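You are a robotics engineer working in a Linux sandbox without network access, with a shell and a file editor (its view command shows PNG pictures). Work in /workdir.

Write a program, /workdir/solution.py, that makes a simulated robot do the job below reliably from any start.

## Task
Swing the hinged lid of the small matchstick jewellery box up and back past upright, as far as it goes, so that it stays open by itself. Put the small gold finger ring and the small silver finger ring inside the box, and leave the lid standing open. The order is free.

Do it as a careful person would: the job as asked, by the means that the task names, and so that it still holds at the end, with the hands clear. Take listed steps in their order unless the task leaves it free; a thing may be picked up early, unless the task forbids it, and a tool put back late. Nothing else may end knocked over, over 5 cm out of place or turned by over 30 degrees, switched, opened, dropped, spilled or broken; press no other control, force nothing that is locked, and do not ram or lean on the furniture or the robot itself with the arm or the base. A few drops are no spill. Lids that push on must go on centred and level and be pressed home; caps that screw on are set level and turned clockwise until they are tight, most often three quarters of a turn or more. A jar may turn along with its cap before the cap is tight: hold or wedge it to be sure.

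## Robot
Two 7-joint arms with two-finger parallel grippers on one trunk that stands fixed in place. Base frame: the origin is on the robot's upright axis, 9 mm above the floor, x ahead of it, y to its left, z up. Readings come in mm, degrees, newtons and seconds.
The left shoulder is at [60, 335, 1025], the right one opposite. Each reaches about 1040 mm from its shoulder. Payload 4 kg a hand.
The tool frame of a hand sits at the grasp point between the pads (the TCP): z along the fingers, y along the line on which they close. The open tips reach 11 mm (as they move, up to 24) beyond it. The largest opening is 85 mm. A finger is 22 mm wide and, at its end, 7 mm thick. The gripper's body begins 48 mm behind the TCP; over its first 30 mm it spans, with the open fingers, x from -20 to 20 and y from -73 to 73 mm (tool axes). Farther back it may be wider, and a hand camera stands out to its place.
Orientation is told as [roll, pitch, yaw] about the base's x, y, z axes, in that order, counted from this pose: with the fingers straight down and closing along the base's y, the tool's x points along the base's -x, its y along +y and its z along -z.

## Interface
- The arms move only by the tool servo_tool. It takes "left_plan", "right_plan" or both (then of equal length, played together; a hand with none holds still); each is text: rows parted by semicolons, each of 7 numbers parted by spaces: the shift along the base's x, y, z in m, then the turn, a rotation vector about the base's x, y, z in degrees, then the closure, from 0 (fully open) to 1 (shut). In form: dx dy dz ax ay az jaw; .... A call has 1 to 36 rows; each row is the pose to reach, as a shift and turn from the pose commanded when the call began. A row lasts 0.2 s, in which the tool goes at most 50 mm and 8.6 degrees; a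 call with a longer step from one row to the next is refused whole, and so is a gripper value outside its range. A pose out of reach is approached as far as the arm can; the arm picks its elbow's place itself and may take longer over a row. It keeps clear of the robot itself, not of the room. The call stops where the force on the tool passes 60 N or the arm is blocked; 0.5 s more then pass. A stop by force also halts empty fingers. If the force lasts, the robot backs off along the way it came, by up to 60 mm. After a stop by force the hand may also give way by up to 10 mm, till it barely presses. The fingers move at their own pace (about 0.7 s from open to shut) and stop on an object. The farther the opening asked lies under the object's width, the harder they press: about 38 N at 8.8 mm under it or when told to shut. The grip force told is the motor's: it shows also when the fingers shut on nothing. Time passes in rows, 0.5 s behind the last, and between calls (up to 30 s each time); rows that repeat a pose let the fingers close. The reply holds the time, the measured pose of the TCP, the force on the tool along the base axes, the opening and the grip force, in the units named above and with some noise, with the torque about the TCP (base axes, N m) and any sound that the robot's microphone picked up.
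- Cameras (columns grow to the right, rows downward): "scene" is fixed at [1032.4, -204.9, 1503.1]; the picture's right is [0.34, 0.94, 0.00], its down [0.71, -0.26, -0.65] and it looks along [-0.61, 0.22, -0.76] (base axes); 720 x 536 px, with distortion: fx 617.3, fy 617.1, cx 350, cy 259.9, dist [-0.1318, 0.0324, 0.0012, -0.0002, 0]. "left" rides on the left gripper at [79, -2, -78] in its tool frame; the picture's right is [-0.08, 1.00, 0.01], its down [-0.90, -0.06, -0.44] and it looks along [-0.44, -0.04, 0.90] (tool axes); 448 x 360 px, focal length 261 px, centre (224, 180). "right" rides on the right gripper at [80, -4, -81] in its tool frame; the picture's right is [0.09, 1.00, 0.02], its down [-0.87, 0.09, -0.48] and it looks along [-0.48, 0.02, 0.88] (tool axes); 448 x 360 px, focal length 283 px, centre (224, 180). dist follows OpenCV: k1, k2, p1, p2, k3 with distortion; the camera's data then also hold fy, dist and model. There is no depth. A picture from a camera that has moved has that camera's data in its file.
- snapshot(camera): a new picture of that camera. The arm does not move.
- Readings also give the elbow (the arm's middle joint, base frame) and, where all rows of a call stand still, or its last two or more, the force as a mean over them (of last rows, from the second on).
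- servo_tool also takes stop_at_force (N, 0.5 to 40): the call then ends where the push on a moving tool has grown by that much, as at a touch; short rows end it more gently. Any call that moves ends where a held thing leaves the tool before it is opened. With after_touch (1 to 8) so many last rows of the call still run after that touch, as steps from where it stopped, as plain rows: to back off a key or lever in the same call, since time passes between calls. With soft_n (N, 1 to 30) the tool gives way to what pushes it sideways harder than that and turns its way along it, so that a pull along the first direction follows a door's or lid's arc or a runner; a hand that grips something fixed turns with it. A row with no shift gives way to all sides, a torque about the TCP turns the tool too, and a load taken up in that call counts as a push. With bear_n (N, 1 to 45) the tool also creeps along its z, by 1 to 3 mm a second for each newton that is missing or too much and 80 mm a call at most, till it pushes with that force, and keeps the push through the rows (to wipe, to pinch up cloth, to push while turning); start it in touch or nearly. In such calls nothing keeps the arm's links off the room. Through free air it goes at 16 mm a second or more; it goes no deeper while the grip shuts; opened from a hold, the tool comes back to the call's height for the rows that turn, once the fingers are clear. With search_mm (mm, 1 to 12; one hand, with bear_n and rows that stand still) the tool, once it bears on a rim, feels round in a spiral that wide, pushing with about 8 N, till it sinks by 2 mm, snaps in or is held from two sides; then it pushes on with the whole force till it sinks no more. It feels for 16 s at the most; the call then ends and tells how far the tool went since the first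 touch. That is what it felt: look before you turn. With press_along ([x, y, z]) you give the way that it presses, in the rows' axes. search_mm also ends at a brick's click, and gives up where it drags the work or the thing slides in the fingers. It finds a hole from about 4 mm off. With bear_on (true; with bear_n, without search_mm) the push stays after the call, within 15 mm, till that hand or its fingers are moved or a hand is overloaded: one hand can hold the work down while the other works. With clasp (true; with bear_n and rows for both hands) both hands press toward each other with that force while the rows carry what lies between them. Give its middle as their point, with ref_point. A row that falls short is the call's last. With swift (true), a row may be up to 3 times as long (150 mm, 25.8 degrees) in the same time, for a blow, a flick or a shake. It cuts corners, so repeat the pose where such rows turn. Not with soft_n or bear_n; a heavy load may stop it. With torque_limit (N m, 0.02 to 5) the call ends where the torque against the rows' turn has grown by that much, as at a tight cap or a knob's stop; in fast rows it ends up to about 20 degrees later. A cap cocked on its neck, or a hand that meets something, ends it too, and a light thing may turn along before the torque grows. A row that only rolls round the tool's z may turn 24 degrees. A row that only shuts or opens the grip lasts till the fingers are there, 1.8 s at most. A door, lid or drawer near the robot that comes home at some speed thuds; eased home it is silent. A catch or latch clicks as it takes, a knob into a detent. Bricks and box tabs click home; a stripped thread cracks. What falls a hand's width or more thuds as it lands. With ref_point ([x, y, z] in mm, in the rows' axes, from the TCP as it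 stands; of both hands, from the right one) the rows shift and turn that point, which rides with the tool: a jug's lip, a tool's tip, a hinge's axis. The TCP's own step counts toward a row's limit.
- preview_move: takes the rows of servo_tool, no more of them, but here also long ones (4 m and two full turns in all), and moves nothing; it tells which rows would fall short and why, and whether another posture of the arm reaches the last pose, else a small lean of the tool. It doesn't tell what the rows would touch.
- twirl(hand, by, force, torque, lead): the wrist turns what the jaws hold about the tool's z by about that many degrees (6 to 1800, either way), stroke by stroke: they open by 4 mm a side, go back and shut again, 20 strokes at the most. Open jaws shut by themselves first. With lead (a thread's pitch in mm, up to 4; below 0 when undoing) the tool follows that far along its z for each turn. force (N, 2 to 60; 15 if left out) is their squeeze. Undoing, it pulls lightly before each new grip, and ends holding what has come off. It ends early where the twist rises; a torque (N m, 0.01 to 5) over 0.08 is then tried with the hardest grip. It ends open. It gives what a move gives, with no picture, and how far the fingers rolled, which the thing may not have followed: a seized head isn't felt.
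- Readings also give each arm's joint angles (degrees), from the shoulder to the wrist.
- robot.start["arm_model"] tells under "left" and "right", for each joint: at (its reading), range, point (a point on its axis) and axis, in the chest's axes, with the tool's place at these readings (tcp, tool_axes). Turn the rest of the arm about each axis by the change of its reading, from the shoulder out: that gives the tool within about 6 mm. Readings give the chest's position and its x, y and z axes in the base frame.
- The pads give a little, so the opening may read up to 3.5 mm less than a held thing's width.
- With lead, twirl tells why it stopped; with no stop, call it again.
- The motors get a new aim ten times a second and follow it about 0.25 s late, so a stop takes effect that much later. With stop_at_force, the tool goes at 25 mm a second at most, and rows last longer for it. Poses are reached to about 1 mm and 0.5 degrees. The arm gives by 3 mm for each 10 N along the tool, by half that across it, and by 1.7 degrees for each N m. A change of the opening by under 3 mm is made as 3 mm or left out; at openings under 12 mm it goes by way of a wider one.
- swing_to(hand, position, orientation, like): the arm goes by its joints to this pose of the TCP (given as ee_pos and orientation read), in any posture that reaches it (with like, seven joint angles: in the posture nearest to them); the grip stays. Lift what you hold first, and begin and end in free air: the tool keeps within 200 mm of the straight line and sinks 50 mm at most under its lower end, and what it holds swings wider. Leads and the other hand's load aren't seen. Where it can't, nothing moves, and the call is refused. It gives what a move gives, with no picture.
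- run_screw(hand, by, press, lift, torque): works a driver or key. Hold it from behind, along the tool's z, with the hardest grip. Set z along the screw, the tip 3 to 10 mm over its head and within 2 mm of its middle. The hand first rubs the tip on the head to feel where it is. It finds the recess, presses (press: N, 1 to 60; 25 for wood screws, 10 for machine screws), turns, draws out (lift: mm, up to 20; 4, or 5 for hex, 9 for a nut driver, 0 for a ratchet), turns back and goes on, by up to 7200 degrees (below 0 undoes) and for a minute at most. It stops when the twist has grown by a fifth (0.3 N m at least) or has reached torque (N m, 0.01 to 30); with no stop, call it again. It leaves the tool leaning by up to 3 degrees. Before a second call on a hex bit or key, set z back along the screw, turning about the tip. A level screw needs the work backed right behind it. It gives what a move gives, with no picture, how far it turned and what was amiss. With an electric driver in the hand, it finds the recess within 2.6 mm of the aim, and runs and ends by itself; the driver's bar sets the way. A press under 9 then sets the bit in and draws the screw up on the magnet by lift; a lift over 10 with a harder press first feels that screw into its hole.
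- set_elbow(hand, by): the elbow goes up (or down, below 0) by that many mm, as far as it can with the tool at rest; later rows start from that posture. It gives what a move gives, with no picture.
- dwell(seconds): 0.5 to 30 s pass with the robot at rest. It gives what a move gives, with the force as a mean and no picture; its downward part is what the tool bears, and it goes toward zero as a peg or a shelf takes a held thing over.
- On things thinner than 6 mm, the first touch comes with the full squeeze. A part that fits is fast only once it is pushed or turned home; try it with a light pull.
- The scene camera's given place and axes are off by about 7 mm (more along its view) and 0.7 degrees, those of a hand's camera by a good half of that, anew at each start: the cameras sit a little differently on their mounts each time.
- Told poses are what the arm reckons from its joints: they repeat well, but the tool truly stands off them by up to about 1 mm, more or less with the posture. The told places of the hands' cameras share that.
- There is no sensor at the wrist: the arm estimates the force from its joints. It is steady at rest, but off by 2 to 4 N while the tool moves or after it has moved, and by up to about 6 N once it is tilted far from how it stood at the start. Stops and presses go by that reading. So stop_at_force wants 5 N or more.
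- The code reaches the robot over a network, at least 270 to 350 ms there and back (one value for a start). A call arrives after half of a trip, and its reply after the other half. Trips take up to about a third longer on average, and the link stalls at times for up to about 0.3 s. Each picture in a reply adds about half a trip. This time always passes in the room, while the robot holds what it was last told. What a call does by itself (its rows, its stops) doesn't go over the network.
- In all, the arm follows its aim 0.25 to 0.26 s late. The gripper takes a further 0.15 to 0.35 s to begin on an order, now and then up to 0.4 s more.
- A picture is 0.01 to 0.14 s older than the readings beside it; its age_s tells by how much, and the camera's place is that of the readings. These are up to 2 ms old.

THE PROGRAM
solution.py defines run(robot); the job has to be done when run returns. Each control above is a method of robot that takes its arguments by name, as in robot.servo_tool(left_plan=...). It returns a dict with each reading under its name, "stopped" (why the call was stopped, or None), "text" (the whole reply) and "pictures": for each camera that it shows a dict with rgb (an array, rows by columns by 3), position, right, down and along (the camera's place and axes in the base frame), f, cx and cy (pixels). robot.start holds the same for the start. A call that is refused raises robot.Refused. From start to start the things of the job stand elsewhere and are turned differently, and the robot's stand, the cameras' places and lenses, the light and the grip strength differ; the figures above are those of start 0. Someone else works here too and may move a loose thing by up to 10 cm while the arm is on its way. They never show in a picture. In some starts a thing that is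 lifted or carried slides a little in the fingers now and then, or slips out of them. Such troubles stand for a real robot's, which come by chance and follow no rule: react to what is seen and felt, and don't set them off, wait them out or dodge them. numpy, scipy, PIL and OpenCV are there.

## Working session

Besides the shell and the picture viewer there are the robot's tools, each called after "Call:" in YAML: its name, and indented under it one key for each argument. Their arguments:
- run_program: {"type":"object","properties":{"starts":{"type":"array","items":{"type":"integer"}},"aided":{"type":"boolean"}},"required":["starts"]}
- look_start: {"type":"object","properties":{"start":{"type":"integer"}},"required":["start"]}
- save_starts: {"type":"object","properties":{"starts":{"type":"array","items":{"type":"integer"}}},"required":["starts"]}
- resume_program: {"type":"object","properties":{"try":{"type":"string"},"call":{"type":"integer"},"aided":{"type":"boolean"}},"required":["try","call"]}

Start 0 reads:
t: 0.0
left_ee_pos: [430.3, 161.7, 1085.2]
left_orientation: [0.0, 0.0, 0.0]
left_force: [0.0, 0.0, 0.0]
left_torque: [0.0, 0.0, 0.0]
left_opening: 85.3
left_gripper_force: 0.0
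left_joint angles: [-4.3, 16.9, -39.2, 83.3, 10.6, 83.6, 145.2]
left_elbow: [178.1, 346.0, 1428.9]
right_ee_pos: [466.4, -279.1, 1048.5]
right_orientation: [0.0, 0.0, -0.1]
right_force: [0.0, 0.0, 0.0]
right_torque: [0.0, 0.0, 0.0]
right_opening: 85.3
right_gripper_force: 0.0
right_joint angles: [-38.9, 31.4, -75.0, 87.8, 30.4, 84.1, 142.9]
right_elbow: [219.9, -472.1, 1386.9]
chest position: [0.1, -0.1, 1024.7]
chest axes: [[1.0, 0.0, 0.0], [0.0, 1.0, 0.0], [0.0, 0.0, 1.0]]
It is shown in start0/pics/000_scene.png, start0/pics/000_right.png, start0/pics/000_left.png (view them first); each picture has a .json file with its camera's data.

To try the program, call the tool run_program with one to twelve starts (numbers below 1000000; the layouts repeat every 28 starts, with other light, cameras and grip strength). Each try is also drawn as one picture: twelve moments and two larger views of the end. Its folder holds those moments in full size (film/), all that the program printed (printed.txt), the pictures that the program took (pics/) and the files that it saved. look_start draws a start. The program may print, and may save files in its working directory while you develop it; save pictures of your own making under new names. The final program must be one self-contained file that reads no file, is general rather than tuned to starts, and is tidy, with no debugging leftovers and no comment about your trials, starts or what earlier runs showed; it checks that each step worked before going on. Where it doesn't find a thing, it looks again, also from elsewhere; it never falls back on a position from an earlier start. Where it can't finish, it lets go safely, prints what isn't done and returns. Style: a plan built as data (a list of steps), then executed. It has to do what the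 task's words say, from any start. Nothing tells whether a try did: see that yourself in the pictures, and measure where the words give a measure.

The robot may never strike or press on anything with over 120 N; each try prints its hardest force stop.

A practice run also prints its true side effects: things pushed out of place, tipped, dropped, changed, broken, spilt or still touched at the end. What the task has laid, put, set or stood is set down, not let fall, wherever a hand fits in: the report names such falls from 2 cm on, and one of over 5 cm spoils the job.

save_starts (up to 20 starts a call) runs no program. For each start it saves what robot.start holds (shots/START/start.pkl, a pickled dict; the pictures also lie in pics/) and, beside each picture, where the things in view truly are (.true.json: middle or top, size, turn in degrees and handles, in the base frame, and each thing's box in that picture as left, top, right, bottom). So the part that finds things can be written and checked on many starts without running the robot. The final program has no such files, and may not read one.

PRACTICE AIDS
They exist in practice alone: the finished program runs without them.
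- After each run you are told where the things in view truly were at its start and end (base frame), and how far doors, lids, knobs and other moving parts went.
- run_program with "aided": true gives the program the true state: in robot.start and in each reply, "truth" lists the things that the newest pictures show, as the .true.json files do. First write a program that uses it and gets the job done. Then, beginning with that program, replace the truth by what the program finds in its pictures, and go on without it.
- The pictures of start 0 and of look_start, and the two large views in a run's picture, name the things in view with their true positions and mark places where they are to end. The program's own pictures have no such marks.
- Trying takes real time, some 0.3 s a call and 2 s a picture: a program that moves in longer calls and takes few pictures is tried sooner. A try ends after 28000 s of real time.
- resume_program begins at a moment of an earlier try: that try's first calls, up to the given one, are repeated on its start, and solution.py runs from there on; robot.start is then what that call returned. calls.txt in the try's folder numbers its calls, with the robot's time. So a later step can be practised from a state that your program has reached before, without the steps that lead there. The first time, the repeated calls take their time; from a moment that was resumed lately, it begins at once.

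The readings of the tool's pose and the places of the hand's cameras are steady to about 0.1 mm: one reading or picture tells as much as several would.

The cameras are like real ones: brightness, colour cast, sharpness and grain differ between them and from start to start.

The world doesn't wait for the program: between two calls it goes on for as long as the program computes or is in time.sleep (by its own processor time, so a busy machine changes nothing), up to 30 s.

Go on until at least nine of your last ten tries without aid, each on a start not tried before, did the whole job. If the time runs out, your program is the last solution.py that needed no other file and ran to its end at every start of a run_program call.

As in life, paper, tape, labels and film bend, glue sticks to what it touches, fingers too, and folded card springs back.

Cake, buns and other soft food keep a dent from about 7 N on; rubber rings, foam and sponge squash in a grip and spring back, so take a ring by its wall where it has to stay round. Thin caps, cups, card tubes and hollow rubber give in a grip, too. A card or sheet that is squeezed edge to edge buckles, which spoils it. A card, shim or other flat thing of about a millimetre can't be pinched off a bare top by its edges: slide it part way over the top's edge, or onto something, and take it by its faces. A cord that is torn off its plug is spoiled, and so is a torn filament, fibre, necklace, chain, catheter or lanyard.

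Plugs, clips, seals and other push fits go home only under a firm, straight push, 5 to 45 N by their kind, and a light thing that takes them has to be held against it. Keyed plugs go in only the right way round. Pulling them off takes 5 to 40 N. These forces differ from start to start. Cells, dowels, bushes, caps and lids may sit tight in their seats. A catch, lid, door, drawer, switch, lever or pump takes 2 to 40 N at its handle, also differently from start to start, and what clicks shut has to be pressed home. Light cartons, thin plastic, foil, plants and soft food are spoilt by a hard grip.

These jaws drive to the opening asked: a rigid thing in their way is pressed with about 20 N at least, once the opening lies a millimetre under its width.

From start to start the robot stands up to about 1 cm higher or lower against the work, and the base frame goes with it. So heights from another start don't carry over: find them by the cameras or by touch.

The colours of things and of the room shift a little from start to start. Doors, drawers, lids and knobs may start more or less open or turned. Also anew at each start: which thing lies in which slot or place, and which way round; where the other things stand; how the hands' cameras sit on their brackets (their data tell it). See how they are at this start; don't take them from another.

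```bash
cd /workdir && ls -laR . | head -50 && cat start0/pics/*.json && nproc && python3 -c "import cv2, numpy, scipy; print(cv2.__version__, numpy.__version__, scipy.__version__)"
```

```text
.:
total 16
drwxr-xr-x  4 agent agent 4096 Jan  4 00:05 .
drwxr-xr-x 22 root  root  4096 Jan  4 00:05 ..
drwxr-xr-x  2 agent agent 4096 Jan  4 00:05 pics
drwxr-xr-x  3 agent agent 4096 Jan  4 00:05 start0

./pics:
total 8
drwxr-xr-x 2 agent agent 4096 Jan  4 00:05 .
drwxr-xr-x 4 agent agent 4096 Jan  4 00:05 ..

./start0:
total 12
drwxr-xr-x 3 agent agent 4096 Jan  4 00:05 .
drwxr-xr-x 4 agent agent 4096 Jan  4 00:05 ..
drwxr-xr-x 2 agent agent 4096 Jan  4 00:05 pics

./start0/pics:
total 928
drwxr-xr-x 2 agent agent   4096 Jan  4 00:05 .
drwxr-xr-x 3 agent agent   4096 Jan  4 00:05 ..
-rw-r--r-- 1 agent agent    197 Jan  1  1970 000_left.json
-rw-r--r-- 1 agent agent 248742 Jan  1  1970 000_left.png
-rw-r--r-- 1 agent agent    197 Jan  1  1970 000_right.json
-rw-r--r-- 1 agent agent 195762 Jan  1  1970 000_right.png
-rw-r--r-- 1 agent agent    272 Jan  1  1970 000_scene.json
-rw-r--r-- 1 agent agent 481663 Jan  1  1970 000_scene.png
{"position": [352.2, 160.1, 1163.6], "right": [0.0751, 0.9971, -0.0101], "down": [0.8965, -0.0631, 0.4385], "along": [0.4367, -0.042, -0.8986], "f": 261.0, "cx": 224.0, "cy": 180.0, "age_s": 0.017}{"position": [387.1, -284.5, 1130.2], "right": [-0.0936, 0.9954, -0.0212], "down": [0.8739, 0.0923, 0.4773], "along": [0.477, 0.0262, -0.8786], "f": 282.7, "cx": 224.0, "cy": 180.0, "age_s": 0.044}{"position": [1032.4, -204.9, 1503.1], "right": [0.3445, 0.9388, 0.0], "down": [0.711, -0.2609, -0.653], "along": [-0.613, 0.2249, -0.7574], "f": 617.3, "cx": 350.0, "cy": 259.9, "fy": 617.1, "dist": [-0.1318, 0.0324, 0.0012, -0.0002, 0], "model": "radial", "age_s":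 0.03}2
4.12.0 2.3.5 1.16.1
```

View /workdir/start0/pics/000_scene.png

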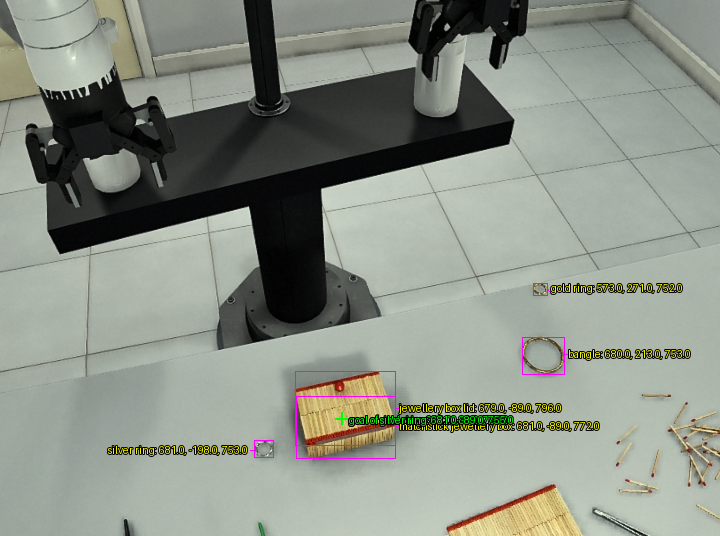

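View /workdir/start0/pics/000_right.png

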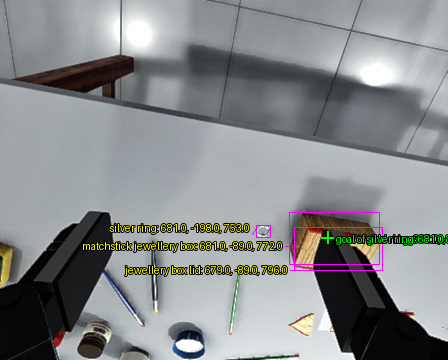

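View /workdir/start0/pics/000_left.png

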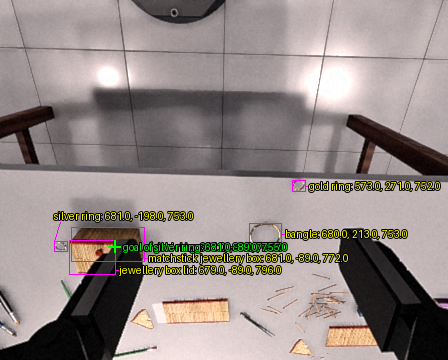

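Call:
save_starts:
  starts: [0,1,2,3,4,5,6,7,8,9,10,11,12,13]

```text
shots/0: start.pkl, pics/000_scene.true.json, pics/000_right.true.json, pics/000_left.true.json
shots/1: start.pkl, pics/000_scene.true.json, pics/000_right.true.json, pics/000_left.true.json
shots/2: start.pkl, pics/000_scene.true.json, pics/000_right.true.json, pics/000_left.true.json
shots/3: start.pkl, pics/000_scene.true.json, pics/000_right.true.json, pics/000_left.true.json
shots/4: start.pkl, pics/000_scene.true.json, pics/000_right.true.json, pics/000_left.true.json
shots/5: start.pkl, pics/000_scene.true.json, pics/000_right.true.json, pics/000_left.true.json
shots/6: start.pkl, pics/000_scene.true.json, pics/000_right.true.json, pics/000_left.true.json
shots/7: start.pkl, pics/000_scene.true.json, pics/000_right.true.json, pics/000_left.true.json
shots/8: start.pkl, pics/000_scene.true.json, pics/000_right.true.json, pics/000_left.true.json
shots/9: start.pkl, pics/000_scene.true.json, pics/000_right.true.json, pics/000_left.true.json
shots/10: start.pkl, pics/000_scene.true.json, pics/000_right.true.json, pics/000_left.true.json
shots/11: start.pkl, pics/000_scene.true.json, pics/000_right.true.json, pics/000_left.true.json
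shots/12: start.pkl, pics/000_scene.true.json, pics/000_right.true.json, pics/000_left.true.json
shots/13: start.pkl, pics/000_scene.true.json, pics/000_right.true.json, pics/000_left.true.json
```

```bash
cd /workdir && ls shots/0 shots/0/pics && cat shots/0/pics/000_scene.true.json && echo && cat shots/0/pics/000_left.true.json && python3 -c "
import pickle
d=pickle.load(open('shots/0/start.pkl','rb'))
for k,v in d.items():
    if k!='pictures': print(k, repr(v))
for k,v in d['pictures'].items():
    print(k,{a:(b if a!='rgb' else (b.shape,b.dtype)) for a,b in v.items()})
"
```

```text
shots/0:
pics
start.pkl

shots/0/pics:
000_left.json
000_left.png
000_left.true.json
000_right.json
000_right.png
000_right.true.json
000_scene.json
000_scene.png
000_scene.true.json
{"time_s": 0.0, "things": [{"name": "jewellery box lid", "centre": [679.0, -89.0, 796.0], "handles": [[657.0, -86.0, 807.0]], "moves": "turns", "axis": [0.1, 1.0, 0.0], "pivot": [718.0, -92.0, 793.0], "now": -0.0, "shut_open": [0.0, 110.0], "box": [295, 371, 395, 445]}, {"name": "gold ring", "centre": [573.0, 271.0, 752.0], "size": [22.0, 21.0, 3.0], "yaw": 57.0, "tilt": 0, "foot_top_z": [751.0, 754.0], "box": [533, 283, 547, 295]}, {"name": "jewellery box", "top": [681.0, -89.0, 755.0], "size": [104.0, 67.0], "yaw": -96.0}, {"name": "silver ring", "centre": [681.0, -198.0, 753.0], "size": [24.0, 22.0, 3.0], "yaw": -70.0, "tilt": 0, "foot_top_z": [751.0, 754.0], "box": [254, 440, 273, 457]}, {"name": "matchstick jewellery box", "centre": [681.0, -89.0, 772.0], "size": [112.0, 75.0, 42.0], "yaw": -96.0, "tilt": 0, "foot_top_z": [751.0, 793.0], "box": [296, 396, 395, 458]}, {"name": "bangle", "centre": [680.0, 213.0, 753.0], "size": [61.0, 58.0, 4.0], "yaw": -96.0, "tilt": 0, "foot_top_z": [751.0, 755.0], "box":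 [522, 337, 564, 374]}]}
{"time_s": 0.0, "things": [{"name": "jewellery box lid", "centre": [679.0, -89.0, 796.0], "handles": [[657.0, -86.0, 807.0]], "moves": "turns", "axis": [0.1, 1.0, 0.0], "pivot": [718.0, -92.0, 793.0], "now": -0.0, "shut_open": [0.0, 110.0], "box": [69, 240, 115, 274]}, {"name": "gold ring", "centre": [573.0, 271.0, 752.0], "size": [22.0, 21.0, 3.0], "yaw": 57.0, "tilt": 0, "foot_top_z": [751.0, 754.0], "box": [292, 180, 305, 191]}, {"name": "jewellery box", "top": [681.0, -89.0, 755.0], "size": [104.0, 67.0], "yaw": -96.0}, {"name": "silver ring", "centre": [681.0, -198.0, 753.0], "size": [24.0, 22.0, 3.0], "yaw": -70.0, "tilt": 0, "foot_top_z": [751.0, 754.0], "box": [54, 241, 67, 251]}, {"name": "matchstick jewellery box", "centre": [681.0, -89.0, 772.0], "size": [112.0, 75.0, 42.0], "yaw": -96.0, "tilt": 0, "foot_top_z": [751.0, 793.0], "box": [71, 227, 144, 261]}, {"name": "bangle", "centre": [680.0, 213.0, 753.0], "size": [61.0, 58.0, 4.0], "yaw": -96.0, "tilt": 0, "foot_top_z": [751.0, 755.0], "box": [249, 223, 281, 248]}]}stopped None
text 't: 0.0\nleft_ee_pos: [430.3, 161.7, 1085.2]\nleft_orientation: [0.0, 0.0, 0.0]\nleft_force: [0.0, 0.0, 0.0]\nleft_torque: [0.0, 0.0, 0.0]\nleft_opening: 85.3\nleft_gripper_force: 0.0\nleft_joint angles: [-4.3, 16.9, -39.2, 83.3, 10.6, 83.6, 145.2]\nleft_elbow: [178.1, 346.0, 1428.9]\nright_ee_pos: [466.4, -279.1, 1048.5]\nright_orientation: [0.0, 0.0, -0.1]\nright_force: [0.0, 0.0, 0.0]\nright_torque: [0.0, 0.0, 0.0]\nright_opening: 85.3\nright_gripper_force: 0.0\nright_joint angles: [-38.9, 31.4, -75.0, 87.8, 30.4, 84.1, 142.9]\nright_elbow: [219.9, -472.1, 1386.9]\nchest position: [0.1, -0.1, 1024.7]\nchest axes: [[1.0, 0.0, 0.0], [0.0, 1.0, 0.0], [0.0, 0.0, 1.0]]'
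t 0.0
left_ee_pos [430.3, 161.7, 1085.2]
left_orientation [0.0, 0.0, 0.0]
left_force [0.0, 0.0, 0.0]
left_torque [0.0, 0.0, 0.0]
left_opening 85.3
left_gripper_force 0.0
left_joint angles [-4.3, 16.9, -39.2, 83.3, 10.6, 83.6, 145.2]
left_elbow [178.1, 346.0, 1428.9]
right_ee_pos [466.4, -279.1, 1048.5]
right_orientation [0.0, 0.0, -0.1]
right_force [0.0, 0.0, 0.0]
right_torque [0.0, 0.0, 0.0]
right_opening 85.3
right_gripper_force 0.0
right_joint angles [-38.9, 31.4, -75.0, 87.8, 30.4, 84.1, 142.9]
right_elbow [219.9, -472.1, 1386.9]
chest position [0.1, -0.1, 1024.7]
chest axes [[1.0, 0.0, 0.0], [0.0, 1.0, 0.0], [0.0, 0.0, 1.0]]
arm_model {'left': {'at': [-4.29, 16.89, -39.16, 83.28, 10.64, 83.57, 145.18], 'range': [[-175.0, 175.0], [-126.0, 126.0], [-175.0, 175.0], [2.0, 145.0], [-175.0, 175.0], [-117.0, 117.0], [-175.0, 175.0]], 'point': [[60.0, 330.0, -128.4], [59.6, 335.4, 0.0], [120.1, 346.3, 201.3], [177.5, 345.6, 403.8], [344.0, 222.1, 381.7], [430.3, 161.8, 369.8], [430.3, 161.6, 202.4]], 'axis': [[0.0, 0.0, -1.0], [-0.0748, 0.9972, 0.0], [0.2897, 0.0217, 0.9569], [0.5446, 0.8184, -0.1834], [0.8156, -0.5678, -0.1117], [0.5713, 0.8207, 0.0001], [0.0003, 0.0, -1.0]], 'slides': [False, False, False, False, False, False, False], 'tcp': [430.3, 161.6, 60.3], 'tool_axes': [[-1.0, 0.0004, -0.0003], [0.0004, 1.0, 0.0], [0.0003, 0.0, -1.0]]}, 'right': {'at': [-38.94, 31.42, -74.98, 87.82, 30.39, 84.1, 142.9], 'range': [[-175.0, 175.0], [-126.0, 126.0], [-175.0, 175.0], [2.0, 145.0], [-175.0, 175.0], [-117.0, 117.0], [-175.0, 175.0]], 'point': [[60.0, -330.0, -128.4], [56.6, -334.2, 0.0], [137.9, -408.1, 179.5], [220.2, -472.4, 362.3], [382.6, -342.9, 344.1], [466.6, -279.3, 333.2], [466.5, -279.1, 165.8]], 'axis': [[0.0, 0.0, 1.0], [0.6285, 0.7778, 0.0], [-0.4055, 0.3276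, -0.8534], [-0.4782, 0.7196, 0.5035], [-0.7939, -0.5994, 0.1025], [-0.6025, 0.7981, 0.0003], [0.0001, -0.0004, 1.0]], 'slides': [False, False, False, False, False, False, False], 'tcp': [466.5, -279.0, 23.7], 'tool_axes': [[-1.0, 0.0009, 0.0001], [0.0009, 1.0, 0.0004], [-0.0001, 0.0004, -1.0]]}}
scene {'position': array([1032.4, -204.9, 1503.1]), 'right': array([0.3445, 0.9388, 0.    ]), 'down': array([ 0.711 , -0.2609, -0.653 ]), 'along': array([-0.613 ,  0.2249, -0.7574]), 'f': 617.3, 'cx': 350.0, 'cy': 259.9, 'fy': 617.1, 'dist': array([-0.1318,  0.0324,  0.0012, -0.0002,  0.    ]), 'model': 'radial', 'age_s': 0.03, 'rgb': ((536, 720, 3), dtype('uint8'))}
right {'position': array([ 387.1, -284.5, 1130.2]), 'right': array([-0.0936,  0.9954, -0.0212]), 'down': array([0.8739, 0.0923, 0.4773]), 'along': array([ 0.477 ,  0.0262, -0.8786]), 'f': 282.7, 'cx': 224.0, 'cy': 180.0, 'age_s': 0.044, 'rgb': ((360, 448, 3), dtype('uint8'))}
left {'position': array([ 352.2,  160.1, 1163.6]), 'right': array([ 0.0751,  0.9971, -0.0101]), 'down': array([ 0.8965, -0.0631,  0.4385]), 'along': array([ 0.4367, -0.042 , -0.8986]), 'f': 261.0, 'cx': 224.0, 'cy': 180.0, 'age_s': 0.017, 'rgb': ((360, 448, 3), dtype('uint8'))}
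```

```bash
cd /workdir && mkdir -p dev && cat > dev/tab.py <<'E'
import json,glob,pickle,sys,os
for s in sorted(int(x) for x in os.listdir('shots')):
    th={}
    for c in ('scene','left','right'):
        for t in json.load(open(f'shots/{s}/pics/000_{c}.true.json'))['things']:
            th.setdefault(t['name'],t).setdefault('cams',[]).append(c[0])
    d=pickle.load(open(f'shots/{s}/start.pkl','rb'))
    print('---',s,d['left_ee_pos'],d['left_orientation'],d['right_ee_pos'],d['right_orientation'],d['pictures']['scene']['position'],d['pictures']['scene']['f'],d['pictures']['left']['f'],d['pictures']['right']['f'])
    for n in sorted(th):
        t=th[n]
        print('  ',n,{k:v for k,v in t.items() if k not in('name','box','moves')})
E
python3 dev/tab.py
python3 -c "
import cv2,numpy as np
ims=[cv2.imread(f'shots/{s}/pics/000_scene.png') for s in range(12)]
for k in range(2):
    m=np.vstack([np.hstack(ims[k*6+i*2:k*6+i*2+2]) for i in range(3)])
    cv2.imwrite(f'dev/m{k}.png',m)
"
```

```text
--- 0 [430.3, 161.7, 1085.2] [0.0, 0.0, 0.0] [466.4, -279.1, 1048.5] [0.0, 0.0, -0.1] [1032.4 -204.9 1503.1] 617.3 261.0 282.7
   bangle {'centre': [680.0, 213.0, 753.0], 'size': [61.0, 58.0, 4.0], 'yaw': -96.0, 'tilt': 0, 'foot_top_z': [751.0, 755.0], 'cams': ['s', 'l', 'r']}
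   gold ring {'centre': [573.0, 271.0, 752.0], 'size': [22.0, 21.0, 3.0], 'yaw': 57.0, 'tilt': 0, 'foot_top_z': [751.0, 754.0], 'cams': ['s', 'l', 'r']}
   jewellery box {'top': [681.0, -89.0, 755.0], 'size': [104.0, 67.0], 'yaw': -96.0, 'cams': ['s', 'l', 'r']}
   jewellery box lid {'centre': [679.0, -89.0, 796.0], 'handles': [[657.0, -86.0, 807.0]], 'axis': [0.1, 1.0, 0.0], 'pivot': [718.0, -92.0, 793.0], 'now': -0.0, 'shut_open': [0.0, 110.0], 'cams': ['s', 'l', 'r']}
   matchstick jewellery box {'centre': [681.0, -89.0, 772.0], 'size': [112.0, 75.0, 42.0], 'yaw': -96.0, 'tilt': 0, 'foot_top_z': [751.0, 793.0], 'cams': ['s', 'l', 'r']}
   silver ring {'centre': [681.0, -198.0, 753.0], 'size': [24.0, 22.0, 3.0], 'yaw': -70.0, 'tilt': 0, 'foot_top_z': [751.0, 754.0], 'cams': ['s', 'l', 'r']}
--- 1 [467.3, 276.8, 1103.6] [0.0, 0.1, 0.0] [446.3, -109.5, 1118.4] [0.0, 0.0, 0.0] [1121.9  247.2 1457.9] 596.2 271.4 241.3
   bangle {'centre': [658.0, 319.0, 771.0], 'size': [61.0, 58.0, 4.0], 'yaw': -92.0, 'tilt': 0, 'foot_top_z': [769.0, 773.0], 'cams': ['s', 'l', 'r']}
   gold ring {'centre': [745.0, 330.0, 771.0], 'size': [22.0, 21.0, 3.0], 'yaw': -105.0, 'tilt': 0, 'foot_top_z': [769.0, 772.0], 'cams': ['s', 'l', 'r']}
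   jewellery box lid {'centre': [675.0, 18.0, 815.0], 'handles': [[652.0, 19.0, 826.0]], 'axis': [0.04, 1.0, 0.0], 'pivot': [714.0, 17.0, 812.0], 'now': -0.0, 'shut_open': [0.0, 110.0], 'cams': ['s', 'l', 'r']}
   matchstick jewellery box {'centre': [676.0, 18.0, 790.0], 'size': [112.0, 75.0, 42.0], 'yaw': -92.0, 'tilt': 0, 'foot_top_z': [769.0, 811.0], 'cams': ['s', 'l', 'r']}
   silver ring {'centre': [575.0, -45.0, 771.0], 'size': [24.0, 22.0, 3.0], 'yaw': 28.0, 'tilt': 0, 'foot_top_z': [769.0, 773.0], 'cams': ['s', 'l', 'r']}
--- 2 [526.4, 135.8, 1018.3] [0.0, 0.0, 0.1] [469.1, -273.9, 1020.5] [0.0, 0.1, 0.1] [1041.   -62.8 1584. ] 607.3 271.4 277.7
   bangle {'centre': [706.0, 212.0, 756.0], 'size': [61.0, 58.0, 4.0], 'yaw': -97.0, 'tilt': 0, 'foot_top_z': [754.0, 758.0], 'cams': ['s', 'l', 'r']}
   glue brush {'centre': [826.0, -256.0, 758.0], 'size': [190.0, 8.0, 8.0], 'yaw': 30.0, 'tilt': 0, 'foot_top_z': [754.0, 762.0], 'cams': ['s', 'l', 'r']}
   gold ring {'centre': [619.0, 226.0, 755.0], 'size': [22.0, 21.0, 3.0], 'yaw': 17.0, 'tilt': 0, 'foot_top_z': [754.0, 757.0], 'cams': ['s', 'l', 'r']}
   jewellery box {'top': [700.0, -90.0, 758.0], 'size': [104.0, 67.0], 'yaw': -97.0, 'cams': ['s', 'l', 'r']}
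   jewellery box lid {'centre': [698.0, -90.0, 799.0], 'handles': [[676.0, -87.0, 810.0]], 'axis': [0.12, 0.99, 0.0], 'pivot': [737.0, -94.0, 796.0], 'now': -0.0, 'shut_open': [0.0, 110.0], 'cams': ['s', 'l', 'r']}
   match {'centre': [856.0, 234.0, 755.0], 'size': [42.0, 3.0, 3.0], 'yaw': -77.0, 'tilt': 0, 'foot_top_z': [754.0, 756.0], 'cams': ['s', 's', 'l', 'l', 'r', 'r']}
   matchstick jewellery box {'centre': [700.0, -90.0, 775.0], 'size': [112.0, 75.0, 42.0], 'yaw': -97.0, 'tilt': 0, 'foot_top_z': [754.0, 796.0], 'cams': ['s', 'l', 'r']}
   silver ring {'centre': [568.0, -368.0, 755.0], 'size': [24.0, 22.0, 3.0], 'yaw': -141.0, 'tilt': 0, 'foot_top_z': [754.0, 757.0], 'cams': ['s', 'l', 'r']}
--- 3 [475.0, 264.0, 1038.9] [0.0, 0.0, -0.1] [526.8, -133.6, 1021.5] [0.0, -0.1, 0.0] [ 954.5  554.4 1397.5] 557.9 280.2 269.7
   bangle {'centre': [644.0, 353.0, 754.0], 'size': [61.0, 58.0, 4.0], 'yaw': -85.0, 'tilt': 0, 'foot_top_z': [752.0, 756.0], 'cams': ['s', 'l', 'r']}
   glue brush {'centre': [873.0, -83.0, 756.0], 'size': [190.0, 8.0, 8.0], 'yaw': 46.0, 'tilt': 0, 'foot_top_z': [752.0, 760.0], 'cams': ['s', 'l', 'r']}
   gold ring {'centre': [738.0, 289.0, 754.0], 'size': [22.0, 21.0, 3.0], 'yaw': 82.0, 'tilt': 0, 'foot_top_z': [752.0, 755.0], 'cams': ['s', 'l', 'r']}
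   jewellery box lid {'centre': [696.0, 56.0, 798.0], 'handles': [[673.0, 54.0, 809.0]], 'axis': [-0.08, 1.0, 0.0], 'pivot': [735.0, 59.0, 795.0], 'now': -0.0, 'shut_open': [0.0, 110.0], 'cams': ['s', 'l', 'r']}
   matchstick jewellery box {'centre': [697.0, 56.0, 773.0], 'size': [112.0, 75.0, 42.0], 'yaw': -85.0, 'tilt': 0, 'foot_top_z': [752.0, 794.0], 'cams': ['s', 'l', 'r']}
   silver ring {'centre': [671.0, -236.0, 754.0], 'size': [24.0, 22.0, 3.0], 'yaw': -41.0, 'tilt': 0, 'foot_top_z': [752.0, 755.0], 'cams': ['s', 'l', 'r']}
   varnish brush {'centre': [877.0, -161.0, 758.0], 'size': [190.0, 12.0, 12.0], 'yaw': 23.0, 'tilt': 0, 'foot_top_z': [752.0, 764.0], 'cams': ['s', 'l', 'r']}
--- 4 [448.7, 101.1, 1045.6] [0.1, 0.1, 0.1] [405.4, -218.4, 1115.8] [0.0, 0.0, -0.1] [ 962.5  341.4 1339.4] 611.4 254.7 259.5
   bangle {'centre': [663.0, 255.0, 757.0], 'size': [61.0, 58.0, 4.0], 'yaw': -91.0, 'tilt': 0, 'foot_top_z': [755.0, 759.0], 'cams': ['s', 'l', 'r']}
   gold ring {'centre': [546.0, 17.0, 756.0], 'size': [22.0, 21.0, 3.0], 'yaw': -20.0, 'tilt': 0, 'foot_top_z': [755.0, 758.0], 'cams': ['s', 'l', 'r']}
   jewellery box lid {'centre': [686.0, -46.0, 800.0], 'handles': [[664.0, -45.0, 811.0]], 'axis': [0.02, 1.0, 0.0], 'pivot': [726.0, -46.0, 797.0], 'now': -0.0, 'shut_open': [0.0, 110.0], 'cams': ['s', 'l', 'r']}
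   matchstick jewellery box {'centre': [688.0, -46.0, 776.0], 'size': [112.0, 75.0, 42.0], 'yaw': -91.0, 'tilt': 0, 'foot_top_z': [755.0, 797.0], 'cams': ['s', 'l', 'r']}
   silver ring {'centre': [625.0, -426.0, 757.0], 'size': [24.0, 22.0, 3.0], 'yaw': -75.0, 'tilt': 0, 'foot_top_z': [755.0, 758.0], 'cams': ['s', 'l', 'r']}
--- 5 [416.1, 195.8, 1123.1] [0.0, 0.0, 0.1] [431.8, -157.9, 1129.0] [0.0, 0.0, 0.0] [1149.2  181.3 1460.5] 609.2 246.7 277.1
   gold ring {'centre': [655.0, 257.0, 768.0], 'size': [22.0, 21.0, 3.0], 'yaw': 171.0, 'tilt': 0, 'foot_top_z': [767.0, 769.0], 'cams': ['s', 'l', 'r']}
   jewellery box lid {'centre': [695.0, 41.0, 812.0], 'handles': [[673.0, 41.0, 823.0]], 'axis': [0.0, 1.0, 0.0], 'pivot': [734.0, 41.0, 809.0], 'now': -0.0, 'shut_open': [0.0, 110.0], 'cams': ['s', 'l', 'r']}
   silver ring {'centre': [772.0, -85.0, 768.0], 'size': [24.0, 22.0, 3.0], 'yaw': -89.0, 'tilt': 0, 'foot_top_z': [767.0, 770.0], 'cams': ['s', 'l', 'r']}
--- 6 [488.3, 238.1, 1038.8] [0.0, 0.0, 0.0] [496.9, -218.4, 1058.5] [0.0, 0.1, 0.0] [1014.7  300.2 1393.3] 607.4 250.9 286.8
   bangle {'centre': [634.0, 313.0, 765.0], 'size': [61.0, 58.0, 4.0], 'yaw': -89.0, 'tilt': 0, 'foot_top_z': [763.0, 767.0], 'cams': ['s', 'l', 'r']}
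   gold ring {'centre': [735.0, 78.0, 765.0], 'size': [22.0, 21.0, 3.0], 'yaw': -166.0, 'tilt': 0, 'foot_top_z': [763.0, 766.0], 'cams': ['s', 'l', 'r']}
   jewellery box lid {'centre': [668.0, 14.0, 809.0], 'handles': [[646.0, 13.0, 820.0]], 'axis': [-0.02, 1.0, 0.0], 'pivot': [707.0, 14.0, 806.0], 'now': -0.0, 'shut_open': [0.0, 110.0], 'cams': ['s', 'l', 'r']}
   match {'centre': [789.0, 376.0, 765.0], 'size': [42.0, 3.0, 3.0], 'yaw': -115.0, 'tilt': 0, 'foot_top_z': [763.0, 766.0], 'cams': ['s', 'l', 'r']}
   matchstick jewellery box {'centre': [670.0, 14.0, 784.0], 'size': [112.0, 75.0, 42.0], 'yaw': -89.0, 'tilt': 0, 'foot_top_z': [763.0, 805.0], 'cams': ['s', 'l', 'r']}
   silver ring {'centre': [612.0, -150.0, 765.0], 'size': [24.0, 22.0, 3.0], 'yaw': 157.0, 'tilt': 0, 'foot_top_z': [763.0, 767.0], 'cams': ['s', 'l', 'r']}
--- 7 [430.4, 162.9, 1101.3] [0.0, -0.1, 0.0] [415.2, -197.2, 1089.7] [0.0, 0.0, 0.0] [1081.4  243.8 1408. ] 633.1 258.2 262.6
   bangle {'centre': [622.0, 360.0, 766.0], 'size': [61.0, 58.0, 4.0], 'yaw': -84.0, 'tilt': 0, 'foot_top_z': [764.0, 768.0], 'cams': ['s', 'l', 'r']}
   gold ring {'centre': [578.0, 183.0, 765.0], 'size': [22.0, 21.0, 3.0], 'yaw': -41.0, 'tilt': 0, 'foot_top_z': [764.0, 767.0], 'cams': ['s', 'l', 'r']}
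   jewellery box lid {'centre': [681.0, 64.0, 809.0], 'handles': [[659.0, 62.0, 820.0]], 'axis': [-0.1, 0.99, 0.0], 'pivot': [720.0, 68.0, 806.0], 'now': -0.0, 'shut_open': [0.0, 110.0], 'cams': ['s', 'l', 'r']}
   matchstick jewellery box {'centre': [683.0, 64.0, 785.0], 'size': [112.0, 75.0, 42.0], 'yaw': -84.0, 'tilt': 0, 'foot_top_z': [764.0, 806.0], 'cams': ['s', 'l', 'r']}
   silver ring {'centre': [612.0, -296.0, 765.0], 'size': [24.0, 22.0, 3.0], 'yaw': 48.0, 'tilt': 0, 'foot_top_z': [764.0, 767.0], 'cams': ['s', 'l', 'r']}
--- 8 [482.5, 248.8, 1075.8] [-0.1, 0.0, 0.0] [437.9, -140.1, 1084.1] [0.1, 0.0, 0.0] [1004.1  576.3 1318.6] 561.4 283.7 261.7
   bangle {'centre': [636.0, 387.0, 771.0], 'size': [61.0, 58.0, 4.0], 'yaw': -84.0, 'tilt': 0, 'foot_top_z': [769.0, 773.0], 'cams': ['s', 'l', 'r']}
   gold ring {'centre': [740.0, 278.0, 771.0], 'size': [22.0, 21.0, 3.0], 'yaw': 50.0, 'tilt': 0, 'foot_top_z': [769.0, 772.0], 'cams': ['s', 'l', 'r']}
   jewellery box lid {'centre': [694.0, 91.0, 815.0], 'handles': [[671.0, 89.0, 826.0]], 'axis': [-0.1, 1.0, 0.0], 'pivot': [732.0, 95.0, 812.0], 'now': -0.0, 'shut_open': [0.0, 110.0], 'cams': ['s', 'l', 'r']}
   matchstick jewellery box {'centre': [695.0, 91.0, 790.0], 'size': [112.0, 75.0, 42.0], 'yaw': -84.0, 'tilt': 0, 'foot_top_z': [769.0, 811.0], 'cams': ['s', 'l', 'r']}
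   silver ring {'centre': [653.0, -150.0, 771.0], 'size': [24.0, 22.0, 3.0], 'yaw': -61.0, 'tilt': 0, 'foot_top_z': [769.0, 772.0], 'cams': ['s', 'l', 'r']}
--- 9 [439.4, 134.8, 1085.4] [0.0, 0.0, 0.0] [387.5, -246.9, 1106.6] [0.2, 0.1, 0.1] [ 801.1 -753.  1423.9] 487.2 300.1 261.6
   bangle {'centre': [645.0, 247.0, 757.0], 'size': [61.0, 58.0, 4.0], 'yaw': -92.0, 'tilt': 0, 'foot_top_z': [755.0, 759.0], 'cams': ['s', 'l', 'r']}
   gold ring {'centre': [564.0, 129.0, 756.0], 'size': [22.0, 21.0, 3.0], 'yaw': 70.0, 'tilt': 0, 'foot_top_z': [755.0, 758.0], 'cams': ['s', 'l', 'r']}
   jewellery box lid {'centre': [663.0, -53.0, 800.0], 'handles': [[641.0, -53.0, 811.0]], 'axis': [0.03, 1.0, 0.0], 'pivot': [702.0, -55.0, 797.0], 'now': -0.0, 'shut_open': [0.0, 110.0], 'cams': ['s', 'l', 'r']}
   matchstick jewellery box {'centre': [665.0, -54.0, 776.0], 'size': [112.0, 75.0, 42.0], 'yaw': -92.0, 'tilt': 0, 'foot_top_z': [755.0, 797.0], 'cams': ['s', 'l', 'r']}
   silver ring {'centre': [689.0, -427.0, 757.0], 'size': [24.0, 22.0, 3.0], 'yaw': -79.0, 'tilt': 0, 'foot_top_z': [755.0, 758.0], 'cams': ['s', 'l', 'r']}
--- 10 [424.4, 176.8, 1107.4] [0.0, 0.0, 0.0] [439.7, -135.1, 1068.7] [0.1, -0.1, 0.0] [1150.9  517.9 1820.7] 691.9 274.0 279.9
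   gold ring {'centre': [569.0, 278.0, 757.0], 'size': [22.0, 21.0, 3.0], 'yaw': -74.0, 'tilt': 0, 'foot_top_z': [756.0, 759.0], 'cams': ['s', 'l', 'r']}
   jewellery box {'top': [701.0, 70.0, 760.0], 'size': [104.0, 67.0], 'yaw': -87.0, 'cams': ['s', 'l', 'r']}
   jewellery box lid {'centre': [700.0, 70.0, 801.0], 'handles': [[677.0, 69.0, 812.0]], 'axis': [-0.05, 1.0, 0.0], 'pivot': [739.0, 71.0, 798.0], 'now': -0.0, 'shut_open': [0.0, 110.0], 'cams': ['s', 'l', 'r']}
   matchstick jewellery box {'centre': [701.0, 70.0, 777.0], 'size': [112.0, 75.0, 42.0], 'yaw': -87.0, 'tilt': 0, 'foot_top_z': [756.0, 798.0], 'cams': ['s', 'l', 'r']}
   silver ring {'centre': [762.0, -254.0, 758.0], 'size': [24.0, 22.0, 3.0], 'yaw': 67.0, 'tilt': 0, 'foot_top_z': [756.0, 759.0], 'cams': ['s', 'l', 'r']}
--- 11 [498.0, 218.2, 1020.4] [0.0, 0.0, 0.0] [433.1, -153.5, 1080.8] [0.0, 0.0, -0.1] [1155.1  114.2 1406.5] 651.8 273.1 297.4
   bangle {'centre': [644.0, 361.0, 762.0], 'size': [61.0, 58.0, 4.0], 'yaw': -86.0, 'tilt': 0, 'foot_top_z': [760.0, 764.0], 'cams': ['s', 'l', 'r']}
   gold ring {'centre': [587.0, 297.0, 761.0], 'size': [22.0, 21.0, 3.0], 'yaw': 142.0, 'tilt': 0, 'foot_top_z': [760.0, 762.0], 'cams': ['s', 'l', 'r']}
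   jewellery box lid {'centre': [694.0, 64.0, 805.0], 'handles': [[672.0, 63.0, 816.0]], 'axis': [-0.07, 1.0, 0.0], 'pivot': [733.0, 67.0, 802.0], 'now': -0.0, 'shut_open': [0.0, 110.0], 'cams': ['s', 'l', 'r']}
   match {'centre': [756.0, 435.0, 761.0], 'size': [42.0, 3.0, 3.0], 'yaw': -57.0, 'tilt': 0, 'foot_top_z': [760.0, 762.0], 'cams': ['s', 's', 's', 'l', 'l', 'l', 'r', 'r', 'r']}
   matchstick jewellery box {'centre': [696.0, 64.0, 781.0], 'size': [112.0, 75.0, 42.0], 'yaw': -86.0, 'tilt': 0, 'foot_top_z': [760.0, 802.0], 'cams': ['s', 'l', 'r']}
   silver ring {'centre': [664.0, -166.0, 761.0], 'size': [24.0, 22.0, 3.0], 'yaw': 131.0, 'tilt': 0, 'foot_top_z': [760.0, 763.0], 'cams': ['s', 'l', 'r']}
--- 12 [418.4, 190.8, 1080.7] [0.0, 0.0, -0.1] [522.9, -149.5, 1009.7] [0.0, -0.1, -0.1] [ 849.7  609.7 1527.8] 515.2 237.9 295.1
   bangle {'centre': [656.0, 321.0, 754.0], 'size': [61.0, 58.0, 4.0], 'yaw': -87.0, 'tilt': 0, 'foot_top_z': [752.0, 756.0], 'cams': ['s', 'l', 'r']}
   gold ring {'centre': [723.0, 421.0, 754.0], 'size': [22.0, 21.0, 3.0], 'yaw': 41.0, 'tilt': 0, 'foot_top_z': [752.0, 755.0], 'cams': ['s', 'l', 'r']}
   jewellery box lid {'centre': [698.0, 23.0, 798.0], 'handles': [[676.0, 22.0, 809.0]], 'axis': [-0.05, 1.0, 0.0], 'pivot': [737.0, 24.0, 795.0], 'now': -0.0, 'shut_open': [0.0, 110.0], 'cams': ['s', 'l', 'r']}
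   matchstick jewellery box {'centre': [700.0, 23.0, 773.0], 'size': [112.0, 75.0, 42.0], 'yaw': -87.0, 'tilt': 0, 'foot_top_z': [752.0, 794.0], 'cams': ['s', 'l', 'r']}
   silver ring {'centre': [717.0, -114.0, 754.0], 'size': [24.0, 22.0, 3.0], 'yaw': 29.0, 'tilt': 0, 'foot_top_z': [752.0, 756.0], 'cams': ['s', 'l', 'r']}
--- 13 [456.4, 295.7, 1104.8] [0.0, 0.0, 0.0] [432.9, -154.5, 1054.4] [0.0, 0.0, -0.1] [ 908.7 -245.6 1513.2] 586.8 242.2 267.7
   bangle {'centre': [621.0, 360.0, 760.0], 'size': [61.0, 58.0, 4.0], 'yaw': -84.0, 'tilt': 0, 'foot_top_z': [758.0, 762.0], 'cams': ['s', 'l', 'r']}
   gold ring {'centre': [580.0, 273.0, 759.0], 'size': [22.0, 21.0, 3.0], 'yaw': -33.0, 'tilt': 0, 'foot_top_z': [758.0, 761.0], 'cams': ['s', 'l', 'r']}
   jewellery box {'top': [684.0, 65.0, 762.0], 'size': [104.0, 67.0], 'yaw': -84.0, 'cams': ['s', 'l', 'r']}
   jewellery box lid {'centre': [682.0, 65.0, 803.0], 'handles': [[660.0, 63.0, 814.0]], 'axis': [-0.11, 0.99, 0.0], 'pivot': [721.0, 70.0, 800.0], 'now': -0.0, 'shut_open': [0.0, 110.0], 'cams': ['s', 'l', 'r']}
   matchstick jewellery box {'centre': [684.0, 65.0, 779.0], 'size': [112.0, 75.0, 42.0], 'yaw': -84.0, 'tilt': 0, 'foot_top_z': [758.0, 800.0], 'cams': ['s', 'l', 'r']}
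   silver ring {'centre': [595.0, -155.0, 760.0], 'size': [24.0, 22.0, 3.0], 'yaw': 162.0, 'tilt': 0, 'foot_top_z': [758.0, 761.0], 'cams': ['s', 'l', 'r']}
```

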